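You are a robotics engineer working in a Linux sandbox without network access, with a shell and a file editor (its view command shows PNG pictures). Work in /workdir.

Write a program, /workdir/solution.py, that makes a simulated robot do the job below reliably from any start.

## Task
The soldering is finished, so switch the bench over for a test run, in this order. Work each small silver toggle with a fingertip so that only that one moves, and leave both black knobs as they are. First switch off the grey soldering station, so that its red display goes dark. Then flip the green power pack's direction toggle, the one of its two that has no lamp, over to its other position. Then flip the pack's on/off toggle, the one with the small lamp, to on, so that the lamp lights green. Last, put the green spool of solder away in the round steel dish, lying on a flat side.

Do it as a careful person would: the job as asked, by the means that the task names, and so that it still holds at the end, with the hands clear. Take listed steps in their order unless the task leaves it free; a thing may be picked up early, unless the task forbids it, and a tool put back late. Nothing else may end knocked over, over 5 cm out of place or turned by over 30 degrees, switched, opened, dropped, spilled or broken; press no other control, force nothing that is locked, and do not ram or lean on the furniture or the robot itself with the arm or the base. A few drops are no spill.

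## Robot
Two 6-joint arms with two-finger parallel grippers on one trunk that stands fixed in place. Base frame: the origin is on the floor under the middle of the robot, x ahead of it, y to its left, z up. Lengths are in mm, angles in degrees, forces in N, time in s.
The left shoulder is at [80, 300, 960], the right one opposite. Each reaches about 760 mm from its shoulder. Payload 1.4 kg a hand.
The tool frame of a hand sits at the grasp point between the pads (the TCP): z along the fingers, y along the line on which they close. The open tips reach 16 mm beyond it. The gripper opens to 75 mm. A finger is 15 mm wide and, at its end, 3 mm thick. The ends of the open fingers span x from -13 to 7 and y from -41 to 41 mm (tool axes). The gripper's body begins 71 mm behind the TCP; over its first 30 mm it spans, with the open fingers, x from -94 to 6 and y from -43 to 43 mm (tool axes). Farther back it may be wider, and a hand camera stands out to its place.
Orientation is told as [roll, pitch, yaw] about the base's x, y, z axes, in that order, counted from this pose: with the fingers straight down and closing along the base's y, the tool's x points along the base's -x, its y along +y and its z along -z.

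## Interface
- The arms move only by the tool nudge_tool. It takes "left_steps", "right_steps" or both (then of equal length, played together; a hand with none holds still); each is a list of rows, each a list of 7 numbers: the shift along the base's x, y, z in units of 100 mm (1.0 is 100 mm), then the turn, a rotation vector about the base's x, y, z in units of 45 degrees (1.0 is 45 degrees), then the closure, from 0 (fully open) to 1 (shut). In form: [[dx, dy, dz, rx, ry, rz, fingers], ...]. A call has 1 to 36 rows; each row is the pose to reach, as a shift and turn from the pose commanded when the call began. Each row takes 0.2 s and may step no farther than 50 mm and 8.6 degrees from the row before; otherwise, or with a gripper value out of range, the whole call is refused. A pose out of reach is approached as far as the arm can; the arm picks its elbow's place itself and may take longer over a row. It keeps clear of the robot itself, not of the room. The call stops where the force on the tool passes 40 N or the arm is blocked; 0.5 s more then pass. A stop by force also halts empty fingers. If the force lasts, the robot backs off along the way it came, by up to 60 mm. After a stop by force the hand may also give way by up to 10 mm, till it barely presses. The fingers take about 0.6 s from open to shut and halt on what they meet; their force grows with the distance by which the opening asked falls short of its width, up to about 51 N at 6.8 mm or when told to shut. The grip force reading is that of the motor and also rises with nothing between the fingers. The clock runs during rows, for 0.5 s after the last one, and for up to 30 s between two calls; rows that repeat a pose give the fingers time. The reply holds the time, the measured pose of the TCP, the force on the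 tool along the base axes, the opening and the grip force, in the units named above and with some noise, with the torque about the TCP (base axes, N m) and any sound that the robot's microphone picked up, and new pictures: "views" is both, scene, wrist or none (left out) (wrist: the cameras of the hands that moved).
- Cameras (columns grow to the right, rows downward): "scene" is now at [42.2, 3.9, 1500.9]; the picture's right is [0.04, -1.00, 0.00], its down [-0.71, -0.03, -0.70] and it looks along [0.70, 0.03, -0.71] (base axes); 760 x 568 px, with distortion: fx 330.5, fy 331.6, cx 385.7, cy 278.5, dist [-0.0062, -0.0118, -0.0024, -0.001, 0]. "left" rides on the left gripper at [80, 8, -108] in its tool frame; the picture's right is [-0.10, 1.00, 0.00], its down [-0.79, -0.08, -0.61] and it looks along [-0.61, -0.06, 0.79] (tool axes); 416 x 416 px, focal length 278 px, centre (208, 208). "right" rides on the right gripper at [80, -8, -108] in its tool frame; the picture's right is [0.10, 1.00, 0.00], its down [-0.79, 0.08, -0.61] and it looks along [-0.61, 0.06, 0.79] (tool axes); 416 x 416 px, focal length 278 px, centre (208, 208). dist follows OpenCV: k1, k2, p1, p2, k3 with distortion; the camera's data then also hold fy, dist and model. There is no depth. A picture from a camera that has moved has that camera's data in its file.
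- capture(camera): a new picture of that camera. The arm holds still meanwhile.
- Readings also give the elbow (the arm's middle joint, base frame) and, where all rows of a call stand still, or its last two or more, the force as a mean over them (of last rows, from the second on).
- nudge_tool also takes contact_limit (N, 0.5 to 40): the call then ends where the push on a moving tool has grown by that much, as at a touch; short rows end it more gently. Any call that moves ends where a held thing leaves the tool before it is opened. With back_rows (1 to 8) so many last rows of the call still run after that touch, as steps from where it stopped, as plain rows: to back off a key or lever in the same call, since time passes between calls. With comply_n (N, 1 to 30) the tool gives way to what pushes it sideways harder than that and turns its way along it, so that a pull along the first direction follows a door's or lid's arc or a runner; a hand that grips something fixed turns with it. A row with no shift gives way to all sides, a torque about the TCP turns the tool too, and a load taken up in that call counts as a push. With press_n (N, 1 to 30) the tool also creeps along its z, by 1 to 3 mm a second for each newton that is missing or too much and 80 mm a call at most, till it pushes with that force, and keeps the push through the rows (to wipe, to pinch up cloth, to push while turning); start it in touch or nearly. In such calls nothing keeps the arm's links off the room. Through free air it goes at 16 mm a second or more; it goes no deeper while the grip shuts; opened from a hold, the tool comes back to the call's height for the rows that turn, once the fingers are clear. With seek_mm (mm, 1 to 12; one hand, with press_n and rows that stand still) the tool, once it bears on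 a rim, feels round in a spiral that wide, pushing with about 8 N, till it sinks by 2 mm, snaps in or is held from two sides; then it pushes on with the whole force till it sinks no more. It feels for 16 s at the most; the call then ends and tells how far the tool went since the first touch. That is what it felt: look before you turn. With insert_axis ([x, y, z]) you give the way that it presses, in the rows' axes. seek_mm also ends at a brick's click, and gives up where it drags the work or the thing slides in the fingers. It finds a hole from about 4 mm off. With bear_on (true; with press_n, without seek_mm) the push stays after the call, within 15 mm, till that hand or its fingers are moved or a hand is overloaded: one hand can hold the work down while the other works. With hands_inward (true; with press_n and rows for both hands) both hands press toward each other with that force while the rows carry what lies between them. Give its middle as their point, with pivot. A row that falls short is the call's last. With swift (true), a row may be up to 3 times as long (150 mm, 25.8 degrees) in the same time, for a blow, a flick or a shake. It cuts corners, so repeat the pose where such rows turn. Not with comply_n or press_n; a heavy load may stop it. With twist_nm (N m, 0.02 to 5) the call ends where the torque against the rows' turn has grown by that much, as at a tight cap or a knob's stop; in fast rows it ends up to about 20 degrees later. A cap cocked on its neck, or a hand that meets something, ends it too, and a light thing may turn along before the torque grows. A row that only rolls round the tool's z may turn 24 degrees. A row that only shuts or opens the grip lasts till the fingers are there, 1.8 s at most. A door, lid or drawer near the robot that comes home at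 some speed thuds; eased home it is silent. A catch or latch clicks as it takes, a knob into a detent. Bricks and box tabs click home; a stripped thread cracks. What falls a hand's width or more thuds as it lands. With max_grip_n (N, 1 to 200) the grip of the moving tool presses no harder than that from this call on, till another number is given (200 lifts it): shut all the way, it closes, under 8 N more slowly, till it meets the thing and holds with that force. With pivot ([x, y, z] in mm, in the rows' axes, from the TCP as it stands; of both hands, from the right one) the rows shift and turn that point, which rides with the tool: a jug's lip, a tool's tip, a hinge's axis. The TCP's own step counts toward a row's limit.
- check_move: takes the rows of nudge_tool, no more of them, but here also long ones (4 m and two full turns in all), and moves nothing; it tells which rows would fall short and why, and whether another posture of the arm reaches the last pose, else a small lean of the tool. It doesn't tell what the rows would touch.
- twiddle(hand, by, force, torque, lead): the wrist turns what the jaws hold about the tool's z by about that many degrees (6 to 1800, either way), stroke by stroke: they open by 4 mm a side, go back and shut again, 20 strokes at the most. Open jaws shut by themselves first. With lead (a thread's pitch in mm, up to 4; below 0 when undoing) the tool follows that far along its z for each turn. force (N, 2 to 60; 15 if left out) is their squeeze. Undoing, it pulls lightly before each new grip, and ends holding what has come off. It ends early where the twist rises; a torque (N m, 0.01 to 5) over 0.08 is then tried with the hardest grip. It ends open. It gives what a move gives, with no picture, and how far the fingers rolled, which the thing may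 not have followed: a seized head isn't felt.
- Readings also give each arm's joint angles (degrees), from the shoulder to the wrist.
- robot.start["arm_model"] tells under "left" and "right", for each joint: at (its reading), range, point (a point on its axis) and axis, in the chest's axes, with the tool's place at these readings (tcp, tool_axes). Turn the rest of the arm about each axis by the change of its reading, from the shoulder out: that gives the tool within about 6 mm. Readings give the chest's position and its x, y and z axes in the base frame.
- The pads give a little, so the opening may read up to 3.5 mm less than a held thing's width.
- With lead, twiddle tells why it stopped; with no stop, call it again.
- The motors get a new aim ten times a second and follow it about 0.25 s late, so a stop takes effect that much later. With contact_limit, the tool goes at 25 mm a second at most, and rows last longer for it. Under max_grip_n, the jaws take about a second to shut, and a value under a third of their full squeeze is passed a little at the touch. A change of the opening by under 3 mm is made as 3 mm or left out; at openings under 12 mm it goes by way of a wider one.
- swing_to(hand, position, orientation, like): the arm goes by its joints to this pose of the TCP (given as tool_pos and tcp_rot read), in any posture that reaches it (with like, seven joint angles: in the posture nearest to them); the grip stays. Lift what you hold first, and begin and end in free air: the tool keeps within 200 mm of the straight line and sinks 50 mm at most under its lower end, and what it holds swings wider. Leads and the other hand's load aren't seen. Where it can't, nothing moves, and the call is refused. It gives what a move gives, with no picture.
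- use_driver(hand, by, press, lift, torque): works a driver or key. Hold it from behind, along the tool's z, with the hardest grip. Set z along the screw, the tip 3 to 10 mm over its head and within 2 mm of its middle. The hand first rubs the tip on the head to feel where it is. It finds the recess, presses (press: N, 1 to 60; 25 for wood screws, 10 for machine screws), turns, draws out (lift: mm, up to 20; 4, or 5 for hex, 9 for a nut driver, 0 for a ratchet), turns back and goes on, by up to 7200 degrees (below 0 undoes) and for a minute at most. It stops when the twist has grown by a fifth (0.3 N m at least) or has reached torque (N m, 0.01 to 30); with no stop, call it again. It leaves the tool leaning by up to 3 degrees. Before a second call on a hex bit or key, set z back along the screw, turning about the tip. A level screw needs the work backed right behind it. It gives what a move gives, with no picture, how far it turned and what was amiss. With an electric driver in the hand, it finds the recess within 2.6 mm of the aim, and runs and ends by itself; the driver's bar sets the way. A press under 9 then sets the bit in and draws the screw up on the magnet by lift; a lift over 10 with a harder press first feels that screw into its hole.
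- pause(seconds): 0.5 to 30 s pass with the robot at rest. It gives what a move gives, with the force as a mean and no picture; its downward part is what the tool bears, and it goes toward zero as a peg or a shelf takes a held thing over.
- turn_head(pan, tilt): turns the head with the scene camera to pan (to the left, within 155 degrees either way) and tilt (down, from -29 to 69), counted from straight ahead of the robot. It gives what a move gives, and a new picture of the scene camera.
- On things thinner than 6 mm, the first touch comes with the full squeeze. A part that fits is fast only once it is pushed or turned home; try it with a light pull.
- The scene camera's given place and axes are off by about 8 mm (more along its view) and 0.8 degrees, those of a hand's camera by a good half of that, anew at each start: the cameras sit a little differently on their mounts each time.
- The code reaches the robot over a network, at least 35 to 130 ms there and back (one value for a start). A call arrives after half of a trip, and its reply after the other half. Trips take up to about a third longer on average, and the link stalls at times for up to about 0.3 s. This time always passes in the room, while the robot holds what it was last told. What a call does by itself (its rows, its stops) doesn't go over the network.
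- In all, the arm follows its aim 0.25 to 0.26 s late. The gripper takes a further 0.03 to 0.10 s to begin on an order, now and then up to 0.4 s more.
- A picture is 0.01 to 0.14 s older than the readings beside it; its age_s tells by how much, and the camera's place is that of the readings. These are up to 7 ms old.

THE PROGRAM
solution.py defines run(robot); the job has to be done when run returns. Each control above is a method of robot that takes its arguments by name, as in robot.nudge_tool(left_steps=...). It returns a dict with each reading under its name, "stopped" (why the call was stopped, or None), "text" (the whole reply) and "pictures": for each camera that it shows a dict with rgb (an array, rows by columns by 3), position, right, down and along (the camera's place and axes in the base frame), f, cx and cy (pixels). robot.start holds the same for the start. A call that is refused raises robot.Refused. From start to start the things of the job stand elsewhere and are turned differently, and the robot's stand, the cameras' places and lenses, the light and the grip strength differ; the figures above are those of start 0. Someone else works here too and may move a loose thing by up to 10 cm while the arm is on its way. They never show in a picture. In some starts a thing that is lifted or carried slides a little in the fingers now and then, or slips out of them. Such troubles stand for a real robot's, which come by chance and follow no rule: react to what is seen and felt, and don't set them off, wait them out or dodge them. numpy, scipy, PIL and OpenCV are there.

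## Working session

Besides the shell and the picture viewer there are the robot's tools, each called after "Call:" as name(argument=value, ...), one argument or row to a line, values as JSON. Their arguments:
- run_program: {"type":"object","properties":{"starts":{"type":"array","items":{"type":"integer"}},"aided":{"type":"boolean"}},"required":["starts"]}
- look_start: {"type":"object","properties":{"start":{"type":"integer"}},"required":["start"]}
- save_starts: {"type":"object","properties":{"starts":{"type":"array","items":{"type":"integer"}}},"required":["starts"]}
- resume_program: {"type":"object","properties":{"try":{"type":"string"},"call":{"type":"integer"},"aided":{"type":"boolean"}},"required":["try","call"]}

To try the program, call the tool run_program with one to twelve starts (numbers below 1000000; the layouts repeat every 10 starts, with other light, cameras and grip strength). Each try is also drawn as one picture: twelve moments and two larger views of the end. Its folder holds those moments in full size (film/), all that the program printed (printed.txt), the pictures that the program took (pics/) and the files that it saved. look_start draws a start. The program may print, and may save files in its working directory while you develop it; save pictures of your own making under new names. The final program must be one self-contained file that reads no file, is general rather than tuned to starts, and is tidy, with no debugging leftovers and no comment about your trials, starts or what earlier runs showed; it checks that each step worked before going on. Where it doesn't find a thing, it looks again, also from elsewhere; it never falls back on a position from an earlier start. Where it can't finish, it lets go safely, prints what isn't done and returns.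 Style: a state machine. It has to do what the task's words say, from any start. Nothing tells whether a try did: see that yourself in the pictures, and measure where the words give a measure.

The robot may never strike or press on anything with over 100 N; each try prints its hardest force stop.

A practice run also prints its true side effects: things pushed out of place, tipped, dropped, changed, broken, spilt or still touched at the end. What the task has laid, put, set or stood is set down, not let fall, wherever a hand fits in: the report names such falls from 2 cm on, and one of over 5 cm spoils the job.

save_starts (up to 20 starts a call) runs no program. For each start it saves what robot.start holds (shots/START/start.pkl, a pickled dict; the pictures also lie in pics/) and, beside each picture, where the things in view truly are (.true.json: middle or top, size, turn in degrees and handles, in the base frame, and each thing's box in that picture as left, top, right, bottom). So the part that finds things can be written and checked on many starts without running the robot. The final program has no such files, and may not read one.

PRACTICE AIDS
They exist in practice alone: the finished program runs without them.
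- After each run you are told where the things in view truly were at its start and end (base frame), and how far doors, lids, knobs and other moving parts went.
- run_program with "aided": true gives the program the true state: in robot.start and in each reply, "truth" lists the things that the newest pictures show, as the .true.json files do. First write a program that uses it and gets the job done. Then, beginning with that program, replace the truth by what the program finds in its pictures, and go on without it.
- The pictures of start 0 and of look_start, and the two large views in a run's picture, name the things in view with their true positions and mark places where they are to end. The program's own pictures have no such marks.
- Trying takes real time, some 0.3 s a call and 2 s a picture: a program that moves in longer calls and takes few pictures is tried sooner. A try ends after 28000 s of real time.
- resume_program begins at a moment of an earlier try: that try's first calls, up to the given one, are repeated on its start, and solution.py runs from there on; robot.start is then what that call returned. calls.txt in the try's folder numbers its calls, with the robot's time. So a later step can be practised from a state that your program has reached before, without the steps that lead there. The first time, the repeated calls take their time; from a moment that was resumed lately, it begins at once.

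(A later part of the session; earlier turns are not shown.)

```bash
cd /workdir && cat src/b_panel.py src/c_arm.py
```

```text
# ---------------------------------------------------------------- the two control panels

LEVER_LENGTH, LEVER_RADIUS, LEVER_LEAN, LEVER_PIVOT = 19.5, 2.7, 20.0, 2.0
LAMP_HEIGHT = 2.0
RIM = 4.0                       # the case shows this wide round the plate
DRAWING_SCALE = 4               # pixels per mm


@dataclass
class Panel:
    """What a control box looks like. Marks are (x, y, width, height) on its plate."""
    name: str
    size: tuple                 # length, width and height of the case
    colours: dict
    labels: dict
    brand: tuple
    toggles: dict
    knob: tuple                 # x, y, radius, height
    vantage: tuple              # for a close look: the fingertips' place (outward, left, up), dip and roll
    lamp: tuple = None
    display: tuple = None

    def __post_init__(self):
        self.half = np.array(self.size[:2]) / 2
        self.screws = [(*((self.half - 2 * RIM) * s), 3.2, 3.2) for s in product((-1, 1), repeat=2)]
        self.drawing = self.draw()
        self.marks = [*self.labels.values(), self.brand, *[(x, y, 8, 8) for x, y, _, _ in self.screws]]
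        if self.lamp:
            self.marks.append(self.lamp)
        if self.display:
            x, y, width, height = self.display
            self.marks += [(x + side * width / 2, y - height / 2, 8, 10) for side in (-1, 1)]

    def draw(self):
        """The top of the box, seen from above, with y growing downward."""
        canvas = np.empty((*(2 * self.half[::-1] * DRAWING_SCALE).astype(int), 3), np.float32)
        canvas[:] = self.colours["case"]

        def paint(mark, colour, shape=np.ones((2, 2))):
            size = np.int32(np.round(np.array(mark[2:]) * DRAWING_SCALE))
            x, y = np.int32(np.round((mark[:2] + self.half) * DRAWING_SCALE - size / 2))
            cover = cv2.resize(np.float32(shape[::-1]), size, interpolation=cv2.INTER_AREA)
            area = canvas[y:y + size[1], x:x + size[0]]
            area += cover[..., None] * (self.colours[colour] - area)

        disc = cv2.circle(np.zeros((201, 201)), (100, 100), 100, 1, -1)
        paint((0, 0, *(2 * self.half - 2 * RIM)), "plate")
        for text, mark in self.labels.items():
            paint(mark, "ink", lettering(text))
        paint(self.brand, "brand")
        for mark in self.screws:
            paint(mark, "metal", disc)
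        for x, y in self.toggles.values():
            paint((x, y, 10, 10), "metal", disc)
        x, y, radius, _ = self.knob
        paint((x, y, 2 * radius, 2 * radius), "knob", disc)
        if self.lamp:
            paint(self.lamp, "lamp", disc)
        if self.display:
            paint(self.display, "display")
        return canvas

    def lever(self, toggle, side, along):
        """Points on the axis of a lever that leans toward +y (side 1) or -y (side -1)."""
        lean = np.radians(LEVER_LEAN * side)
        return (*self.toggles[toggle], LEVER_PIVOT) + np.outer(along, (0, np.sin(lean), np.cos(lean)))


def lettering(text):
    sheet = np.zeros((120, 80 * len(text)), np.uint8)
    cv2.putText(sheet, text, (10, 95), cv2.FONT_HERSHEY_SIMPLEX, 3, 1, 11)
    x, y, w, h = cv2.boundingRect(sheet)
    return sheet[y:y + h, x:x + w]


PACK = Panel(
    "power pack", (170, 110, 52),
    colours=dict(case=(45, 75, 68), plate=(205, 205, 200), ink=(60, 60, 60), brand=(150, 90, 85),
                 metal=(140, 140, 145), knob=(40, 40, 42), lamp=(35, 55, 40)),
    labels={"ON": (-60, 7, 14, 6.8), "OFF": (-60, -35, 19, 6.8), "LEFT": (-29, 7, 21.5, 6.2),
            "RIGHT": (-29, -35, 21.5, 5), "SLOW": (4.8, 21.7, 17.5, 4.2), "HALF": (54.2, 21.7, 17, 4.2),
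            "STOP": (5.4, -26, 17.2, 4.4), "FULL": (55, -26, 17, 4.4), "12 V DC 1 A": (31, -45, 53, 6.5)},
    brand=(-44.5, 40.7, 40, 10), lamp=(-60, 24, 9, 9),
    toggles={"power": (-60, -14), "direction": (-29, -14)}, knob=(30, -2, 21, 20), vantage=((-100, 0, 75), 55, 0))

STATION = Panel(
    "soldering station", (115, 130, 70),
    colours=dict(case=(115, 120, 130), plate=(72, 75, 84), ink=(215, 215, 215), brand=(175, 175, 180),
                 metal=(150, 150, 155), knob=(30, 30, 32), display=(110, 25, 25)),
    labels={"ON": (-39, -1, 14.5, 7), "OFF": (-38, -45, 18, 7), "C": (39.5, 32, 6.5, 7.5),
            "50 W": (29, 53, 20, 6), "250": (-5.3, -1.3, 11, 4.4), "150": (-3.8, -37.3, 11, 4.4),
            "450": (34, -37.3, 11.5, 4.4)},
    brand=(-17, 53.5, 38.5, 8.5), display=(-0.5, 33.3, 54, 21.5),
    toggles={"power": (-38, -23)}, knob=(14, -20, 16, 20), vantage=((-105, -20, 90), 27, -105))


def paleness(rgb):
    """Brightness, with strong colours counted as dark: lit or not, lamp and display look alike."""
    chroma = rgb.max(-1) - rgb.min(-1)
    return np.maximum(rgb.mean(-1) - 1.5 * np.maximum(chroma - 30, 0), 15).astype(np.float32)


def search_panel(view, panel, frames, reach, cell):
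    """Slide the panel's drawing over each frame's plane. Gives (score, pose) for each, the best first."""
    def channels(rgb):
        return np.dstack([np.log(rgb.mean(-1) + 25), 1.5 * np.log((rgb[..., 0] + 40) / (rgb[..., 1] + 40))])

    def detail(image, seen):
        seen = np.float32(seen)[..., None].repeat(2, -1)
        fine, broad = (blur(image * seen, s / cell) / (blur(seen, s / cell) + 1e-4) for s in (1.8, 12))
        return (fine - broad) * seen

    small = cv2.resize(panel.drawing, np.int32(2 * panel.half / cell), interpolation=cv2.INTER_AREA)
    model = detail(channels(small), np.ones(small.shape[:2]))
    model /= np.linalg.norm(model)
    steps = int(reach / cell)
    x, y = np.meshgrid(*[(np.arange(n + 2 * steps) - (n - 1) / 2 - steps) * cell for n in model.shape[1::-1]])
    grid, image, fits = np.dstack([x, y, 0 * x]), channels(view.rgb), []
    for frame in frames:
        found = detail(*view.sample(image, frame.out(grid)))
        energy = cv2.matchTemplate(found ** 2, np.ones_like(model), cv2.TM_CCORR)
        scores = cv2.matchTemplate(found, model, cv2.TM_CCORR) / np.sqrt(energy + 0.005 * model.size)
        _, score, _, at = cv2.minMaxLoc(scores)
        fits.append((score, frame @ level((*(np.array(at) - steps) * cell, 0))))
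    return sorted(fits, key=lambda fit: -fit[0])


def spot_panel(view, panel, near, heights):
    """The rough, level pose of a panel in a view of the whole bench; or None."""
    def frames(place, heights, yaws):
        return [level(view.on_level(view.pixels(place), z), yaw) for z, yaw in product(heights, yaws)]

    _, rough = search_panel(view, panel, frames(near, heights, range(0, 360, 10)), 420, 4)[0]
    if len(heights) > 1:
        heights = rough.p[2] + np.arange(-40, 41, 10)
    score, pose = search_panel(view, panel, frames(rough.p, heights, rough.yaw + np.arange(-8, 9, 2)), 30, 2)[0]
    return pose if score > 0.35 else None


def render_panel(view, panel, pose):
    """How the flat of the panel should look in this view, and where nothing stands before it."""
    height, width = panel.drawing.shape[:2]
    corners = np.array(list(product((-1, 1), repeat=2)))
    source = (corners + 1) / 2 * (width, height) - 0.5
    target = view.pixels(pose.out(np.column_stack([corners * panel.half, np.zeros(4)])))
    warp = cv2.getPerspectiveTransform(np.float32(source), np.float32(target * 3 + 1))
    size = np.array(view.rgb.shape[1::-1])
    layers = np.dstack([paleness(panel.drawing), np.ones((height, width), np.float32)])
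    image, inside = cv2.split(cv2.resize(cv2.warpPerspective(layers, warp, size * 3), size,
                                         interpolation=cv2.INTER_AREA))
    free = np.uint8((inside > 0.99) & ~view.hidden)
    x, y, radius, top = panel.knob
    fill_hull(free, view.pixels(pose.out(np.vstack([ring(radius + 1), ring(radius, top + 1)]) + (x, y, 0))), 0)
    return blur(image, 0.6) / (blur(inside, 0.6) + 1e-4), free


def match_marks(view, panel, pose, slack):
    """Look for each mark within `slack` pixels of its expected place.

    Gives (point, pixel) for those found, and the number of marks that should be in sight.
    """
    image = np.pad(blur(paleness(view.rgb), 0.5), slack, mode="edge")
    model, free = render_panel(view, panel, pose)
    matches, in_sight = [], 0
    for x, y, w, h in panel.marks:
        box = [(x + sx * (w / 2 + 2.5), y + sy * (h / 2 + 2.5), 0) for sx, sy in product((-1, 1), repeat=2)]
        outline = view.pixels(pose.out(box))
        mask = np.zeros_like(free)
        fill_hull(mask, outline, 1)
        mask &= free
        if mask.sum() < max(40, 0.45 * cv2.contourArea(cv2.convexHull(np.float32(outline)))):
            continue
        in_sight += 1
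        left, top, width, height = cv2.boundingRect(mask)
        patch = np.s_[top:top + height, left:left + width]
        window = image[top:top + height + 2 * slack, left:left + width + 2 * slack]
        scores = cv2.matchTemplate(window, model[patch], cv2.TM_CCOEFF_NORMED, mask=mask[patch])
        scores = np.nan_to_num(scores, nan=0, posinf=0, neginf=0)
        _, score, _, (i, j) = cv2.minMaxLoc(scores)
        if score > 0.5 and 0 < min(i, j) and max(i, j) < 2 * slack:
            shift = np.array([i + peak(scores[j, i - 1:i + 2]), j + peak(scores[j - 1:j + 2, i])]) - slack
            matches.append(((x, y, 0), view.pixels(pose.out((x, y, 0))) + shift))
    return matches, in_sight


def peak(three):
    a, b, c = three
    return 0.5 * (a - c) / min(a - 2 * b + c, -1e-6)


def track_panel(view, panel, guess, tilt):
    """Fit the panel's marks, from a close guess: how many agree (0 where too few do), and the pose."""
    x = np.zeros(6)
    for slack in (12, 6, 3):
        matches, in_sight = match_marks(view, panel, guess.nudged(x), slack)
        if len(matches) < 4:
            return 0, None
        points, pixels = map(np.array, zip(*matches))

        def misses(x):
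            return view.pixels(guess.nudged(x).out(points)) - pixels

        for scale in (slack / 3, 0.6):
            x = least_squares(lambda x: np.r_[softened(misses(x).ravel() / scale), x[:3] / 30, x[3:] / tilt], x).x
    good = points[np.linalg.norm(misses(x), axis=1) < 1.5]
    if len(good) < max(4, 0.5 * in_sight) or np.ptp(good[:, :2], axis=0).min() < 25:
        return 0, None
    return len(good), guess.nudged(x)


def find_panel(view, panel, guess, tilt):
    """The panel's exact pose in a close view, or None. The guess may be some centimetres and `tilt` degrees off."""
    frames = [Pose(view.pose.p + (guess.p - view.pose.p) * farther, turn(UP * yaw) @ guess.R)
              for farther in np.geomspace(0.8, 1.25, 11) for yaw in np.linspace(-1.5, 1.5, 5) * tilt]
    rough = [pose for _, pose in search_panel(view, panel, frames, 60, 2)[:4]]
    return max((track_panel(view, panel, pose, tilt) for pose in [*rough, guess]), key=lambda fit: fit[0])[1]


def colours_at(view, pose, mark, share, height=0.0):
    """Colours from the middle `share` of a mark; Trouble where too little of it is in sight."""
    x, y, w, h = mark
    steps = np.linspace(-0.5, 0.5, 15) * share
    grid = [[(x + u * w, y + v * h, height) for u in steps] for v in steps]
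    colours, seen = view.sample(view.rgb, pose.out(grid))
    if seen.mean() < 0.8:
        raise Trouble("its light is out of sight")
    return colours[seen]


def display_is_lit(view, pose):
    red, green, _ = colours_at(view, pose, STATION.display, 0.85).T
    return np.mean((red > 100) & (red > 1.4 * green)) > 0.04


def lamp_is_lit(view, pose):
    """Lit, the lamp's top outshines the white plate beside it; unlit, it is dark green."""
    x, y, width, height = PACK.lamp
    lamp = colours_at(view, pose, PACK.lamp, 0.5, LAMP_HEIGHT)
    plate = colours_at(view, pose, (x + 1.5 * width, y, width, height), 0.9)
    return np.median(lamp[:, 1]) > 0.75 * np.median(plate[:, 1])


def lean_of(view, panel, pose, toggle):
    """The side (1 or -1) to which a lever leans: where its outline stands out on the plain plate."""
    grey = blur(view.rgb.mean(-1), 0.8)
    edges = np.hypot(*np.gradient(grey))
    strength = {}
    for side in (-1, 1):
        axis = panel.lever(toggle, side, (14, LEVER_LENGTH + LEVER_RADIUS))
        shaft = axis[:, None] + ring(LEVER_RADIUS + 0.5, count=8)
        mask = np.zeros(grey.shape, np.uint8)
        fill_hull(mask, view.pixels(pose.out(shaft.reshape(-1, 3))), 1)
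        strength[side] = cv2.mean(edges, mask & ~view.hidden)[0]
    side = max(strength, key=strength.get)
    if not strength[side] > 1.5 * strength[-side] > 0:
        raise Trouble(f"it cannot be seen which way the {toggle} toggle leans")
    return side

# ---------------------------------------------------------------- the arms

FINGERS_DOWN = np.diag([-1.0, 1.0, -1.0])
TIP = np.array([6.0, 0.0, 16.0])        # the camera-side corner of the shut fingertips, tool frame
CAMERA = np.array([80.0, 0.0, -108.0])
OPEN_WIDTH = 75.0
MOVING_JOINTS = [0, 1, 3, 4, 5, 6]


def hand_axes(heading, dip, roll):
    """Fingers toward `heading`, `dip` below the level, and rolled about their own length."""
    return turn(UP * heading) @ turn((0, dip - 90, 0)) @ FINGERS_DOWN @ turn(UP * roll)


def tool_at(position, axes, point=TIP):
    """The tool pose that puts a point of the hand at this position."""
    return Pose(np.asarray(position, float) - axes @ point, axes)


class Linkage:
    """Kinematics of one arm: a swivel, three pitch joints, a side bend and a roll."""

    def __init__(self, start, side):
        model = start["arm_model"][side]
        chest = Pose(np.array(start["chest position"]), np.array(start["chest axes"]).T)
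        self.at, self.range, points, axes = (np.array(model[k])[MOVING_JOINTS]
                                             for k in ("at", "range", "point", "axis"))
        self.points = chest.out(points)
        self.axes = (axes / np.linalg.norm(axes, axis=1)[:, None]) @ chest.R.T
        self.tool = chest @ Pose(np.array(model["tcp"]), np.array(model["tool_axes"]).T)
        swivel, shoulder, elbow, wrist, bend, roll = self.points
        cross = roll + self.axes[5] * ((bend - roll) @ self.axes[5])
        self.cross = self.tool.into(cross)
        self.offset = np.linalg.norm((shoulder - swivel)[:2])
        self.links = np.linalg.norm([elbow - shoulder, wrist - elbow, cross - wrist], axis=1)
        self.signs = np.sign([self.axes[0, 2], 1, 1, 1, -self.axes[4] @ self.tool.R[:, 0],
                              self.axes[5] @ self.tool.R[:, 2]])
        self.zero = self.at - self.signs * self.posture(self.tool)[0]

    def posture(self, pose):
        """The six angles that give this pose, and how much reach they leave to spare."""
        upper, fore, hand = self.links
        cross = pose.out(self.cross) - (*self.points[0, :2], self.points[1, 2])
        swivel = np.arctan2(cross[1], cross[0])
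        c, s = np.cos(swivel), np.sin(swivel)
        x, y, z = (np.array([[c, s, 0], [-s, c, 0], [0, 0, 1]]) @ pose.R).T
        dip = np.arctan2(-z[2], z[0])
        out = np.hypot(*cross[:2]) - self.offset - hand * np.cos(dip)
        high = cross[2] + hand * np.sin(dip)
        span = np.hypot(out, high)
        flex = np.arccos(np.clip((span ** 2 - upper ** 2 - fore ** 2) / (2 * upper * fore), -1, 1))
        lift = np.arctan2(high, out) + np.arctan2(fore * np.sin(flex), upper + fore * np.cos(flex))
        under = np.array([-np.sin(dip), 0, -np.cos(dip)])
        angles = [swivel, -lift, flex, dip + lift - flex, np.arcsin(z[1]), np.arctan2(-y @ under, x @ under)]
        return np.degrees(angles), upper + fore - span

    def joints(self, pose):
        return self.zero + self.signs * self.posture(pose)[0]

    def spare(self, pose):
        """Reach to spare (mm), and the room to the nearest joint stop (degrees)."""
        angles, reach = self.posture(pose)
        joints = self.zero + self.signs * angles
        return reach, min((joints - self.range[:, 0]).min(), (self.range[:, 1] - joints).min())

    def pose(self, joints):
        pose = self.tool
        for point, axis, change in reversed(list(zip(self.points, self.axes, joints - self.at))):
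            R = turn(axis * change)
            pose = Pose(point - R @ point, R) @ pose
        return pose

    def bearing(self, position):
        x, y = (position - self.points[0])[:2]
        return np.degrees(np.arctan2(y, x))

    def arc(self, position, left=0.0, up=0.0):
        """The turns of swivel and shoulder that carry a point of the hand so far to the left and up."""
        radius = np.linalg.norm((position - self.points[0])[:2])
        return self.signs * np.degrees([left / radius, -up / (radius - self.offset), 0, 0, 0, 0])

    def swung(self, pose, left=0.0, up=0.0, point=TIP):
        return self.pose(self.joints(pose) + self.arc(pose.out(point), left, up))

    def eased(self, pose, spare):
        """This pose, or else the same fingertip position with the hand as much flatter as it takes."""
        across = turn(UP * self.bearing(pose.p))[:, 1]
        for flatter in np.arange(0, 45, 0.25):
            candidate = tool_at(pose.out(TIP), turn(-across * flatter) @ pose.R)
            reach, room = self.spare(candidate)
            if reach > spare and room > 1.5:
                return candidate
        raise Trouble("it is out of the arm's reach")


class Arm:
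    """One arm with its gripper and camera.

    Friction makes each joint trail its aim by its SLACK. So a move leads every joint by that
    much and takes the lead back at the end, which leaves the aim where the arm stands.
    """
    SLACK = np.array([0.18, 0.75, 0.15, 0.25, 0.25, 0.25])

    def __init__(self, robot, side):
        self.robot, self.side = robot, side
        self.linkage = Linkage(robot.start, side)
        self.read(robot.start)
        self.home = self.tool
        self.closure = 0.0
        self.mount = self.tool.inverse() @ View(robot.start["pictures"][side]).pose
        self.balance = white_balance(robot.start["pictures"][side])
        self.calibrated = False

    def read(self, reply):
        axes = Rotation.from_euler("xyz", reply[f"{self.side}_tcp_rot"], degrees=True).as_matrix()
        self.tool = Pose(np.array(reply[f"{self.side}_tool_pos"], float), axes @ FINGERS_DOWN)
        self.joints = self.linkage.joints(self.tool)
        self.width = reply[f"{self.side}_grip_width"]

    def send(self, changes, **options):
        """Play rows that change the joints' aims by these angles."""
        origin = self.linkage.pose(self.joints)
        poses = [self.linkage.pose(self.joints + change) for change in changes]
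        rows = [[*(pose.p - origin.p) / 100, *turn_between(origin.R, pose.R) / 45, self.closure] for pose in poses]
        reply = self.robot.nudge_tool(**{f"{self.side}_steps": np.array(rows).tolist()}, **options)
        self.read(reply)
        return reply

    def turn_joints(self, change, step, resumed=False):
        """Turn the joints in step, the hand by at most `step` mm a row and slower toward the end.

        With the elbow nearly straight, friction alone can read as a push that stops the arm. So
        there, a stop that leaves no force behind is followed by one slower go at the rest.
        """
        end = self.joints + change
        track = [self.linkage.pose(self.joints + k * change) for k in np.linspace(0, 1, 11)]
        rows = 10 * max(max(np.linalg.norm(a.p - b.p) / step, np.linalg.norm(turn_between(a.R, b.R)) / 6.5)
                        for a, b in zip(track, track[1:]))
        if rows > 22:
            self.turn_joints(change / 2, step, resumed)
            return self.turn_joints(end - self.joints, step, resumed)
        strides = np.cumsum([0.5] + [1.0] * int(rows) + [0.6, 0.3, 0.1, 0.0])
        lead = self.SLACK * np.sign(change) * (np.abs(change) > 0.05)
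        reply = self.send([lead, *(lead + np.outer(strides / strides[-1], change)), change])
        if reply["stopped"]:
            if (resumed or "force" not in reply["stopped"] or self.linkage.spare(self.tool)[0] > 20
                    or np.linalg.norm(reply[f"{self.side}_wrist_force"]) > 10):
                raise Trouble(reply["stopped"])
            self.turn_joints(end - self.joints, step / 2, resumed=True)

    def move(self, goal, step=30.0, spare=1.5):
        self.turn_joints(self.linkage.joints(self.linkage.eased(goal, spare)) - self.joints, step)

    def glide(self, goal):
        """Move along a straight line, in short legs."""
        start = self.tool
        legs = int(np.linalg.norm(goal.p - start.p) / 100) + 1
        for share in np.arange(1, legs + 1) / legs:
            self.move(start.nudged(share * np.r_[goal.p - start.p, turn_between(start.R, goal.R)]), step=20.0)

    def rise(self, by):
        """Lift or lower the fingertips by the shoulder alone, with the rest of the arm held stiff."""
        self.turn_joints(self.linkage.arc(self.tool.out(TIP), up=by), step=10.0)

    def settle(self, height, within=2.0):
        """Bring the fingertips to this height."""
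        for _ in range(5):
            miss = height - self.tool.out(TIP)[2]
            if abs(miss) < within:
                return
            self.rise(miss + 0.15 * max(-miss, 0))
            if miss < -12 and height - self.tool.out(TIP)[2] < miss + 2:
                self.rise(-miss)
                raise Trouble("something is under the fingers")

    def push(self, left=0.0, up=0.0):
        """Swing the aim of the stiff arm, whether the hand can follow or not; return the reply."""
        change = self.linkage.arc(self.tool.out(TIP), left, up)
        return self.send(np.outer(np.linspace(0, 1, int(abs(left) / 3 + abs(up) / 6) + 2)[1:], change))

    def grip(self, width, **options):
        self.closure = 1 - width / OPEN_WIDTH
        self.send(np.zeros((4, 6)), **options)

    def wait(self):
        self.read(self.robot.pause(seconds=0.5))

    def look(self):
        self.wait()
        picture = self.robot.capture(camera=self.side)["pictures"][self.side]
        view = View(picture, self.balance, self.tool @ self.mount)
        view.hidden = hand_outline(view, self.tool, self.width)
        return view
```

```bash
cd /workdir && cat src/d_hand.py src/e_toggle.py src/f_spool.py
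```

```text
# ---------------------------------------------------------------- the hand's own shape

def finger_points(width, behind):
    """Points round both fingers, at these distances behind their tips."""
    points = []
    for back, sign in product(behind, (-1, 1)):
        thick = np.interp(back, (0, 20, 70), (1.5, 7.5, 29))
        for x, y in product(np.linspace(TIP[0], -8 - 0.78 * back, 2 + int(back / 12)), (0, thick / 2, thick)):
            points.append((x, sign * (width / 2 + y), TIP[2] - back))
    return np.array(points)


def body_points(width):
    """Points round the gripper's body, its motor and its camera."""
    across = np.linspace(-1, 1, 9)
    points = [list(product(np.linspace(-94, 6, 9), across * 45, (-71, -86, -101))),
              list(product(np.linspace(-94, 6, 9), across * (width / 2 + 31), (-54, -80)))]
    points += [ring(radius, z, 12) + (-44, 0, 0) for z, radius in ((-125, 30), (-150, 30), (-180, 42), (-220, 45))]
    points += [ring(radius, z, 8) + (88, 0, -118) for z, radius in ((-18, 10), (0, 22), (18, 10))]
    points += [np.linspace((0, 0, -122), (70, 0, -118), 5)]
    return np.vstack(points)


def hand_outline(view, tool, width):
    """The pixels of the hand's camera that its fingers and body cover."""
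    covered = np.zeros(view.rgb.shape[:2], np.uint8)
    fingers = finger_points(width, (0, 20, 70))
    for sign in (-1, 1):
        fill_hull(covered, view.pixels(tool.out(fingers[fingers[:, 1] * sign >= 0])), 1)
    reach = max(45, width / 2 + 31)
    fill_hull(covered, view.pixels(tool.out(list(product((-94, 6), (-reach, reach), (-54, -95))))), 1)
    return cv2.dilate(covered, np.ones((5, 5))) > 0


def fingertip_pixel(grey, expected):
    """The end of the dark finger that points up the picture near this pixel, or None."""
    grey, zoom, tip = blur(grey, 0.6), 4, expected + (0, 15)
    for half in (55, 20):
        left, top = np.int32(tip) - half
        window = cv2.resize(grey[top:top + 2 * half, left:left + 2 * half], None,
                            fx=zoom, fy=zoom, interpolation=cv2.INTER_CUBIC)
        dark, light = np.percentile(window, (2, 70))
        _, parts = cv2.connectedComponents(np.uint8(window < (dark + light) / 2))
        root = parts[-1][parts[-1] > 0]
        if light < 1.4 * dark or not len(root):
            return None
        rows, columns = np.nonzero(parts == np.bincount(root).argmax())
        end = columns[rows < rows.min() + 3 * zoom]
        if rows.min() == 0 or np.ptp(end) > 9 * zoom:
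            return None
        tip = (np.array([end.mean(), rows.min()]) + 0.5) / zoom - 0.5 + (left, top)
    return tip


def lift_clear(arm):
    """Raise the hand above all that stands on the bench."""
    lacking = arm.home.p[2] + 100 - arm.tool.p[2]
    if lacking > 10:
        arm.rise(lacking)


def calibrate(arm):
    """Learn where the camera sits on the hand, from the open fingertips against the pale bench.

    The palest of several pictures shows the fingers alone. Two fits in a row have to agree.
    """
    lift_clear(arm)
    arm.closure = 0.0
    tips = np.array([TIP + (0, sign * (OPEN_WIDTH / 2 + 1), 0) for sign in (-1, 1)])
    inward = -np.sign(arm.home.p[1])
    palest, earlier = 0, np.full(3, np.inf)
    for ahead, aside, dip in ((50, 0, 65), (80, 30, 65), (60, 60, 65), (100, 0, 65), (30, 90, 65), (110, 70, 65),
                              (60, 20, 78), (90, -30, 72), (70, 100, 78), (20, -40, 60)):
        arm.move(Pose(arm.home.p + (ahead, aside * inward, 150), hand_axes(0, dip, 0)))
        view = arm.look()
        palest = np.maximum(palest, view.rgb.mean(-1))
        found = [fingertip_pixel(palest, pixel) for pixel in view.pixels(arm.tool.out(tips))]
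        if any(pixel is None for pixel in found):
            continue
        fit = least_squares(lambda x: (view.pixels(arm.tool.out(tips - x)) - found).ravel(), np.zeros(3))
        if np.abs(fit.fun).max() < 2.5 and np.linalg.norm(fit.x) < 35 and np.linalg.norm(fit.x - earlier) < 1:
            arm.mount = arm.mount.shifted(fit.x)
            arm.calibrated = True
            return
        earlier = fit.x
    raise Trouble(f"the {arm.side} camera does not show the fingertips")


# ---------------------------------------------------------------- keeping clear

def risk(margin, wanted):
    """A cost that is 1 at the wanted margin and rises steeply below it."""
    return (wanted / margin) ** 2 if margin > 1 else wanted ** 2 * (3 - 2 * margin)


def gap_to_box(points, pose, panel):
    beyond = np.abs(pose.into(points) + UP * panel.size[2] / 2) - np.array(panel.size) / 2
    return np.linalg.norm(np.maximum(beyond, 0), axis=1) + np.minimum(beyond.max(1), 0)


def gap_to_post(points, top, radius):
    """Distance to an upright cylinder, given the middle of its top."""
    beyond = np.column_stack([np.linalg.norm((points - top)[:, :2], axis=1) - radius, points[:, 2] - top[2]])
    return np.linalg.norm(np.maximum(beyond, 0), axis=1) + np.minimum(beyond.max(1), 0)


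def gap_to_panels(points, placed, spared=None):
    """The least distance to the boxes, their knobs and every lever but the spared one."""
    gaps = []
    for panel, pose in placed:
        x, y, radius, top = panel.knob
        gaps += [gap_to_box(points, pose, panel), gap_to_post(points, pose.out((x, y, top)), radius)]
        for toggle, side in product(panel.toggles, (-1, 1)):
            if (panel.name, toggle) != spared:
                end = pose.out(panel.lever(toggle, side, [LEVER_LENGTH + LEVER_RADIUS])[0])
                gaps.append(gap_to_post(points, end, LEVER_RADIUS))
    return np.min(gaps)


# ---------------------------------------------------------------- flipping a toggle

@dataclass
class Switch:
    """One toggle to flip, toward +y (side 1) or -y (side -1) of its panel; side 0 is not yet known."""
    task: str
    panel: Panel
    toggle: str
    side: int
    light_shows_done: callable = None
    done: bool = False
    higher: float = 0.0         # where to take the lever, as strokes that failed suggest

    def check(self, view, pose):
        if self.light_shows_done:
            self.done = self.light_shows_done(view, pose)
        else:
            lean = lean_of(view, self.panel, pose, self.toggle)
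            self.side = self.side or -lean
            self.done = lean == self.side


class Stroke:
    """A fingertip's sweep across one lever.

    The arm is held stiff and only swivels. Its posture is the hand's turn aside, its dip and
    its roll, and how far the tip reaches past the lever's shaft. With the gripper open, the
    lower finger alone does the work and the hand rides higher.
    """
    START, CONTACT, END = -19.0, -4.0, 14.0         # along the stroke, from the lever's pivot

    def __init__(self, linkage, switch, pose, width, posture):
        self.linkage, self.width, self.posture = linkage, width, posture
        aside, self.dip, roll, self.past = posture
        (x, y), side = switch.panel.toggles[switch.toggle], switch.side
        bearing = linkage.bearing(pose.out((x, y, 0)))
        axes = hand_axes(bearing + aside, self.dip, roll)
        leftward = turn(UP * bearing)[:, 1]
        self.way = np.sign(leftward @ pose.R[:, 1] * side)
        self.finger = TIP - (0, np.sign(axes[2, 1]) * (width / 2 + 1.5) * bool(width), 0)
        # A steep finger has to cross the shaft farther below the ball; less far where the sweep slants outward.
        height = 16.5 + axes[2, 2] * (3.3 - 5 * self.way * leftward @ pose.R[:, 0]) + switch.higher
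        self.contact = pose.out((x, y + side * self.CONTACT, height)) + self.past * axes[:, 2]
        self.tool = tool_at(self.contact, axes, self.finger)
        self.facing = axes[:, 0] @ pose.R[:, 1] * side

    def tool_for(self, along, above=0.0, beyond=0.0):
        """The tool's pose with the fingertip so far past the lever's pivot, over its track and beyond it."""
        outward = turn(UP * self.linkage.bearing(self.contact))[:, 0]
        return self.linkage.swung(self.tool.shifted(outward * beyond), self.way * (along - self.CONTACT), above,
                                  self.finger)

    def progress(self, tool):
        """Where the fingertip is: beyond its track, along it, and above it."""
        finger, shoulder = tool.out(self.finger), (*self.linkage.points[0, :2], self.linkage.points[1, 2])
        radius = np.linalg.norm(self.contact - shoulder)
        swing = np.radians(self.linkage.bearing(finger) - self.linkage.bearing(self.contact))
        return np.array([np.linalg.norm(finger - shoulder) - radius,
                         self.CONTACT + self.way * radius * swing, (finger - self.contact)[2]])

    def will_catch(self, tool):
        """Whether a sweep from here takes the lever below its ball, and with enough of the finger."""
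        beyond, along, above = self.progress(tool)
        c, s = np.cos(np.radians(self.dip)), np.sin(np.radians(self.dip))
        return (along < self.START + 8 and -3 < beyond * s + above * c < 2.7
                and 3.5 < self.past + beyond * c - above * s < 13)


def plan_stroke(linkage, placed, switch, earlier=None):
    """The best stroke: in easy reach, clear of all else, flat, and with the fingers' straight edge leading."""
    panel, pose = placed[switch.panel.name]
    clouds = {width: np.vstack([finger_points(width, np.arange(20, 71, 10)), body_points(width)])
              for width in (0.0, OPEN_WIDTH)}

    def cost(posture, width):
        stroke = Stroke(linkage, switch, pose, width, posture)
        reach, room = linkage.spare(stroke.tool)
        cloud, ahead = stroke.tool.out(clouds[width]), pose.R[:, 1] * switch.side
        swept = np.vstack([cloud + ahead * (along - stroke.CONTACT) for along in (stroke.START, 0, stroke.END)])
        gap = gap_to_panels(swept, placed.values(), (panel.name, switch.toggle))
        camera_height = (stroke.tool.out(CAMERA) - stroke.contact)[2]
        return (risk(reach, 8) + risk(gap, 5) + risk(room, 3) + risk(camera_height, 18) + (stroke.dip / 70) ** 2
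                + 0.2 * (stroke.past - 7.5) ** 2 + 6 * (1 - stroke.facing) + 0.4 * bool(width))

    if earlier:
        posture, width = earlier.posture, earlier.width
    else:
        options = [((aside, dip, roll, 7.5), width) for aside, dip, roll, width in
                   product((-15, 0, 15), range(0, 72, 6), (-100, -90, -70, 70, 90, 100), clouds)
                   if dip < 30 or not width]
        posture, width = min(options, key=lambda option: cost(*option))
    simplex = posture + np.vstack([np.zeros(4), np.diag((4, 3, 5, -1))])
    best = minimize(cost, posture, (width,), "Nelder-Mead", options=dict(initial_simplex=simplex, maxfev=150))
    if best.fun > 30:
        raise Trouble(f"the {panel.name}'s toggle is out of reach")
    return Stroke(linkage, switch, pose, width, best.x)


# ---------------------------------------------------------------- the spool and the dish

SPOOL_RADIUS, SPOOL_HEIGHT = 26.0, 26.0
DISH_RADIUS, DISH_HEIGHT, DISH_FLOOR = 74.0, 42.0, 14.0
RING = 64
FLANGE = np.vstack([ring(SPOOL_RADIUS, z, RING) for z in (0, -2)])
SPOOL_HULL = np.vstack([ring(SPOOL_RADIUS + 1.5, z) for z in (0, -SPOOL_HEIGHT)])
TAIL = np.linspace((28, 0, -4.5), (41, 21, 8), 16)      # the stiff end of the wire that sticks out
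DISH_RIM = ring(DISH_RADIUS, 0, RING)


def greenness(view):
    red, green, blue = cv2.split(blur(view.rgb, 0.7) + 25)
    return np.log(green / np.maximum(red, 0.9 * blue))


def steeliness(view):
    red, green, blue = cv2.split(blur(view.rgb, 0.7) + 10)
    return np.clip(np.log(2 * blue / (red + green)), -0.45, 0.1)


def fit_outline(view, signal, model, guess, loose):
    """Fit a round thing's outline to where `signal` drops: the share of it found, and its pose.

    `loose` tells how far (mm, degrees) each part of the pose may well be from the guess.
    """
    x = np.zeros(6)
    for share in (0.35, 0.2, 0.1, 0.05):
        outline = view.pixels(guess.nudged(x).out(model))
        rim = outline[:RING]
        normals = (np.roll(rim, 1, 0) - np.roll(rim, -1, 0))[:, ::-1] * (1, -1)
        normals *= np.sign(np.sum(normals * (rim - rim.mean(0)))) / (np.linalg.norm(normals, axis=1)[:, None] + 1e-6)
        ends = outline[(outline @ normals.T).argmax(0)]
        span = np.clip(share * np.ptp(rim, axis=0).max() / 2, 3, 40)
        steps = np.arange(-span - 2, span + 2, 0.5)
        profile, seen = view.read(signal, ends[:, None] + steps[:, None] * normals[:, None])
        drops = (profile[:, :-6] - profile[:, 6:]) * (seen[:, :-6] & seen[:, 6:])
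        found = seen[:, len(steps) // 2] & (drops.max(1) > 0.07)
        if found.sum() < RING / 3:
            return 0.0, guess
        extent = (ends * normals).sum(1) + steps[3:-3][(drops * (1 - 0.4 * (steps[3:-3] / span) ** 2)).argmax(1)]

        def misses(x):
            return ((view.pixels(guess.nudged(x).out(model)) @ normals.T).max(0) - extent)[found]

        x = least_squares(lambda x: np.r_[softened(misses(x) / (span / 4)), (1 + 20 * share) * x / loose], x).x
    return np.sum(np.abs(misses(x)) < span / 2) / RING, guess.nudged(x)


def green_patches(view, signal):
    """The middle pixel and the length of each solid green patch, the stoutest first."""
    mask = cv2.medianBlur(np.uint8((signal > 0.11) & ~view.hidden), 3)
    depth, patches = cv2.distanceTransform(mask, cv2.DIST_L2, 5), []
    while depth.max() > 2.5 and len(patches) < 12:
        stoutest = np.unravel_index(depth.argmax(), depth.shape)
        margin = 0.5 * depth[stoutest]
        _, parts = cv2.connectedComponents(np.uint8(depth > margin))
        core = parts == parts[stoutest]
        middle, size, _ = cv2.minAreaRect(np.float32(np.argwhere(core)[:, ::-1]))
        patches.append((np.array(middle), max(size) + 2.5 * margin))
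        depth[cv2.distanceTransform(np.uint8(~core), cv2.DIST_L2, 5) < 2 * margin] = 0
    return patches


def green_spots(view, bench):
    """Places on the bench with a green patch of about the spool's size, the likeliest first."""
    spots = []
    for middle, width in green_patches(view, greenness(view)):
        place = view.on_level(middle, bench + SPOOL_HEIGHT)
        size = width * view.pose.into(place)[2] / view.focal[0] / (2 * SPOOL_RADIUS)
        if 0.6 < size < 1.6:
            spots.append((abs(np.log(size)), place))
    return [place for _, place in sorted(spots, key=lambda spot: spot[0])]


def track_spool(view, guess):
    """The spool's pose where it is close to a known one, else None. Its origin is the middle of a face."""
    view = copy(view)
    view.hidden = np.zeros_like(view.hidden)        # this close, the spool is in front of the fingers
    score, face = fit_outline(view, greenness(view), FLANGE, guess, np.array([30, 30, 30, 20, 20, 20]))
    return face if score > 0.5 else None


def green_share(view, signal, face):
    """How much of the visible flange is green, and how much of the other where that should peep out."""
    near, far = face.out(FLANGE[:RING] * 0.6), face.out(ring(SPOOL_RADIUS - 1.5, 1.5 - SPOOL_HEIGHT, RING))
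    peeping = np.argsort(np.linalg.norm(view.pixels(far) - view.pixels(face.p), axis=1))[-RING // 3:]
    return [np.mean(view.sample(signal, points[None])[0] > 0.06) for points in (near, far[peeping])]


def find_spool(view, near, within):
    """The pose of the spool's visible face, lying flat or standing on its rims; or None."""
    signal, best = greenness(view), (0.0, None)
    for middle, width in green_patches(view, signal):
        ray = view.ray(middle)
        facing = np.degrees(np.arctan2(-ray[1], -ray[0]))
        upright = [turn(UP * (facing + yaw)) @ turn((0, 90, 0)) for yaw in range(-75, 76, 30)]
        for axes, scale in product([np.eye(3), *upright], (1.0, 1.2, 0.83)):
            place = view.pose.p + ray * view.focal[0] * 2 * SPOOL_RADIUS / width * scale
            if np.linalg.norm((place - near)[:2]) > within or abs(place[2] - near[2]) > 70 or best[0] > 1.2:
                continue
            score, face = fit_outline(view, signal, FLANGE, Pose(place, axes), np.array([150, 150, 150, 5, 5, 40]))
            front, back = green_share(view, signal, face)
            if score > 0.6 and front > 0.7 and (is_flat(face) or back > 0.5) and abs(face.p[2] - near[2]) < 55:
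                best = max(best, (score + back / 2, face), key=lambda fit: fit[0])
    return best[1]


def is_flat(face):
    return face.R[2, 2] > np.cos(np.radians(13))


def find_tail(view, face):
    """The bearing in which the wire's end sticks out from a flat spool, seen as a thin line; or None."""
    view, image = view.hiding(face.out(SPOOL_HULL)), blur(view.rgb, 0.5)
    lines = view.pixels(face.out([TAIL @ turn(UP * yaw).T for yaw in range(360)]))
    across = (lines[:, -1:] - lines[:, :1])[..., ::-1] * (1, -1)
    across *= 3.5 / np.linalg.norm(across, axis=-1, keepdims=True)
    (left, middle, right), seen = zip(*(view.read(image, lines + side * across) for side in (-1, 0, 1)))
    contrast = np.maximum(np.sum((middle - left) * (middle - right), -1), 0) * np.all(seen, 0)
    scores = np.mean(contrast ** 0.25, 1)
    x, y, _ = face.R @ turn(UP * scores.argmax()) @ TAIL[-4]
    return np.degrees(np.arctan2(y, x)) if scores.max() > max(3.0, 2.5 * np.median(scores)) else None


def dish_spots(view, signal, near, within):
    """The likeliest places, level with `near`, for the middle of a disc of plain steel amid yellow wood."""
    cell = 3
    rim = int((DISH_RADIUS + 12) / cell)
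    radius = cell * np.hypot(*np.mgrid[-rim:rim + 1, -rim:rim + 1])
    bands = [np.float32((radius >= DISH_RADIUS + low) & (radius < DISH_RADIUS + high))
             for low, high in ((1, 11), (-11, -1), (-DISH_RADIUS, -11))]
    steps = rim + int(within / cell)
    y, x = np.mgrid[-steps:steps + 1, -steps:steps + 1] * cell
    grid = near + np.dstack([x, y, 0 * x])
    found, seen = view.sample(signal, grid)
    shares = [cv2.matchTemplate(np.float32(seen), band / band.sum(), cv2.TM_CCORR) for band in bands]
    wood, wall, floor = (cv2.matchTemplate(found * seen, band / band.sum(), cv2.TM_CCORR) / (share + 0.02)
                         for band, share in zip(bands, shares))
    scores = ((wall + floor) / 2 - wood) * np.minimum(2 * np.minimum(*shares[:2]), 1)
    for _ in range(3):
        _, score, _, (i, j) = cv2.minMaxLoc(scores)
        if score > 0.06:
            yield grid[j + rim, i + rim]
        cv2.circle(scores, (i, j), rim, 0, -1)


def find_dish(view, near, within, least=0.33):
    """The pose of the dish's rim where at least this share of it shows, or None. `near` tells how the bench lies."""
    signal, loose = steeliness(view), np.array([150, 150, 100, 1, 1, 1])
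    fits = [fit_outline(view, signal, DISH_RIM, Pose(guess, near.R), loose)
            for up in (0, -12, 12) for guess in dish_spots(view, signal, near.p + UP * up, within)]
    return max([(least, None), *fits], key=lambda fit: fit[0])[1]


def choose_pose(linkage, options, width, gap):
    """Of these (penalty, tool pose) options, the one in easy reach that best keeps clear; or None."""
    cloud = np.vstack([finger_points(width, np.arange(10, 71, 10)), body_points(width)])
    best = (10.0, None)
    for penalty, tool in options:
        reach, room = linkage.spare(tool)
        cost = penalty + risk(reach, 11) + risk(room, 5)
        if cost < best[0]:
            best = min(best, (cost + risk(gap(tool.out(cloud)), 10), tool), key=lambda option: option[0])
    return best[1]
```

```bash
cd /workdir && cat src/[a-g]_*.py > solution.py && python3 -c "import solution" && (python3 -m pyflakes solution.py 2>&1 | head; grep -nE "open\(|pickle|print\(|truth|imwrite|\.save|debug" solution.py; awk 'length>120' solution.py | wc -l; wc -l solution.py) && cp solution.py dev/final_034.py
```

```text
python3.13: No module named pyflakes
1017:                print(f"Setback in {state.__name__}: {trouble}")
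1023:                print(f"Not done: {switch.task}")
1025:            print("Not done: put the spool in the dish")
0
1439 solution.py
```

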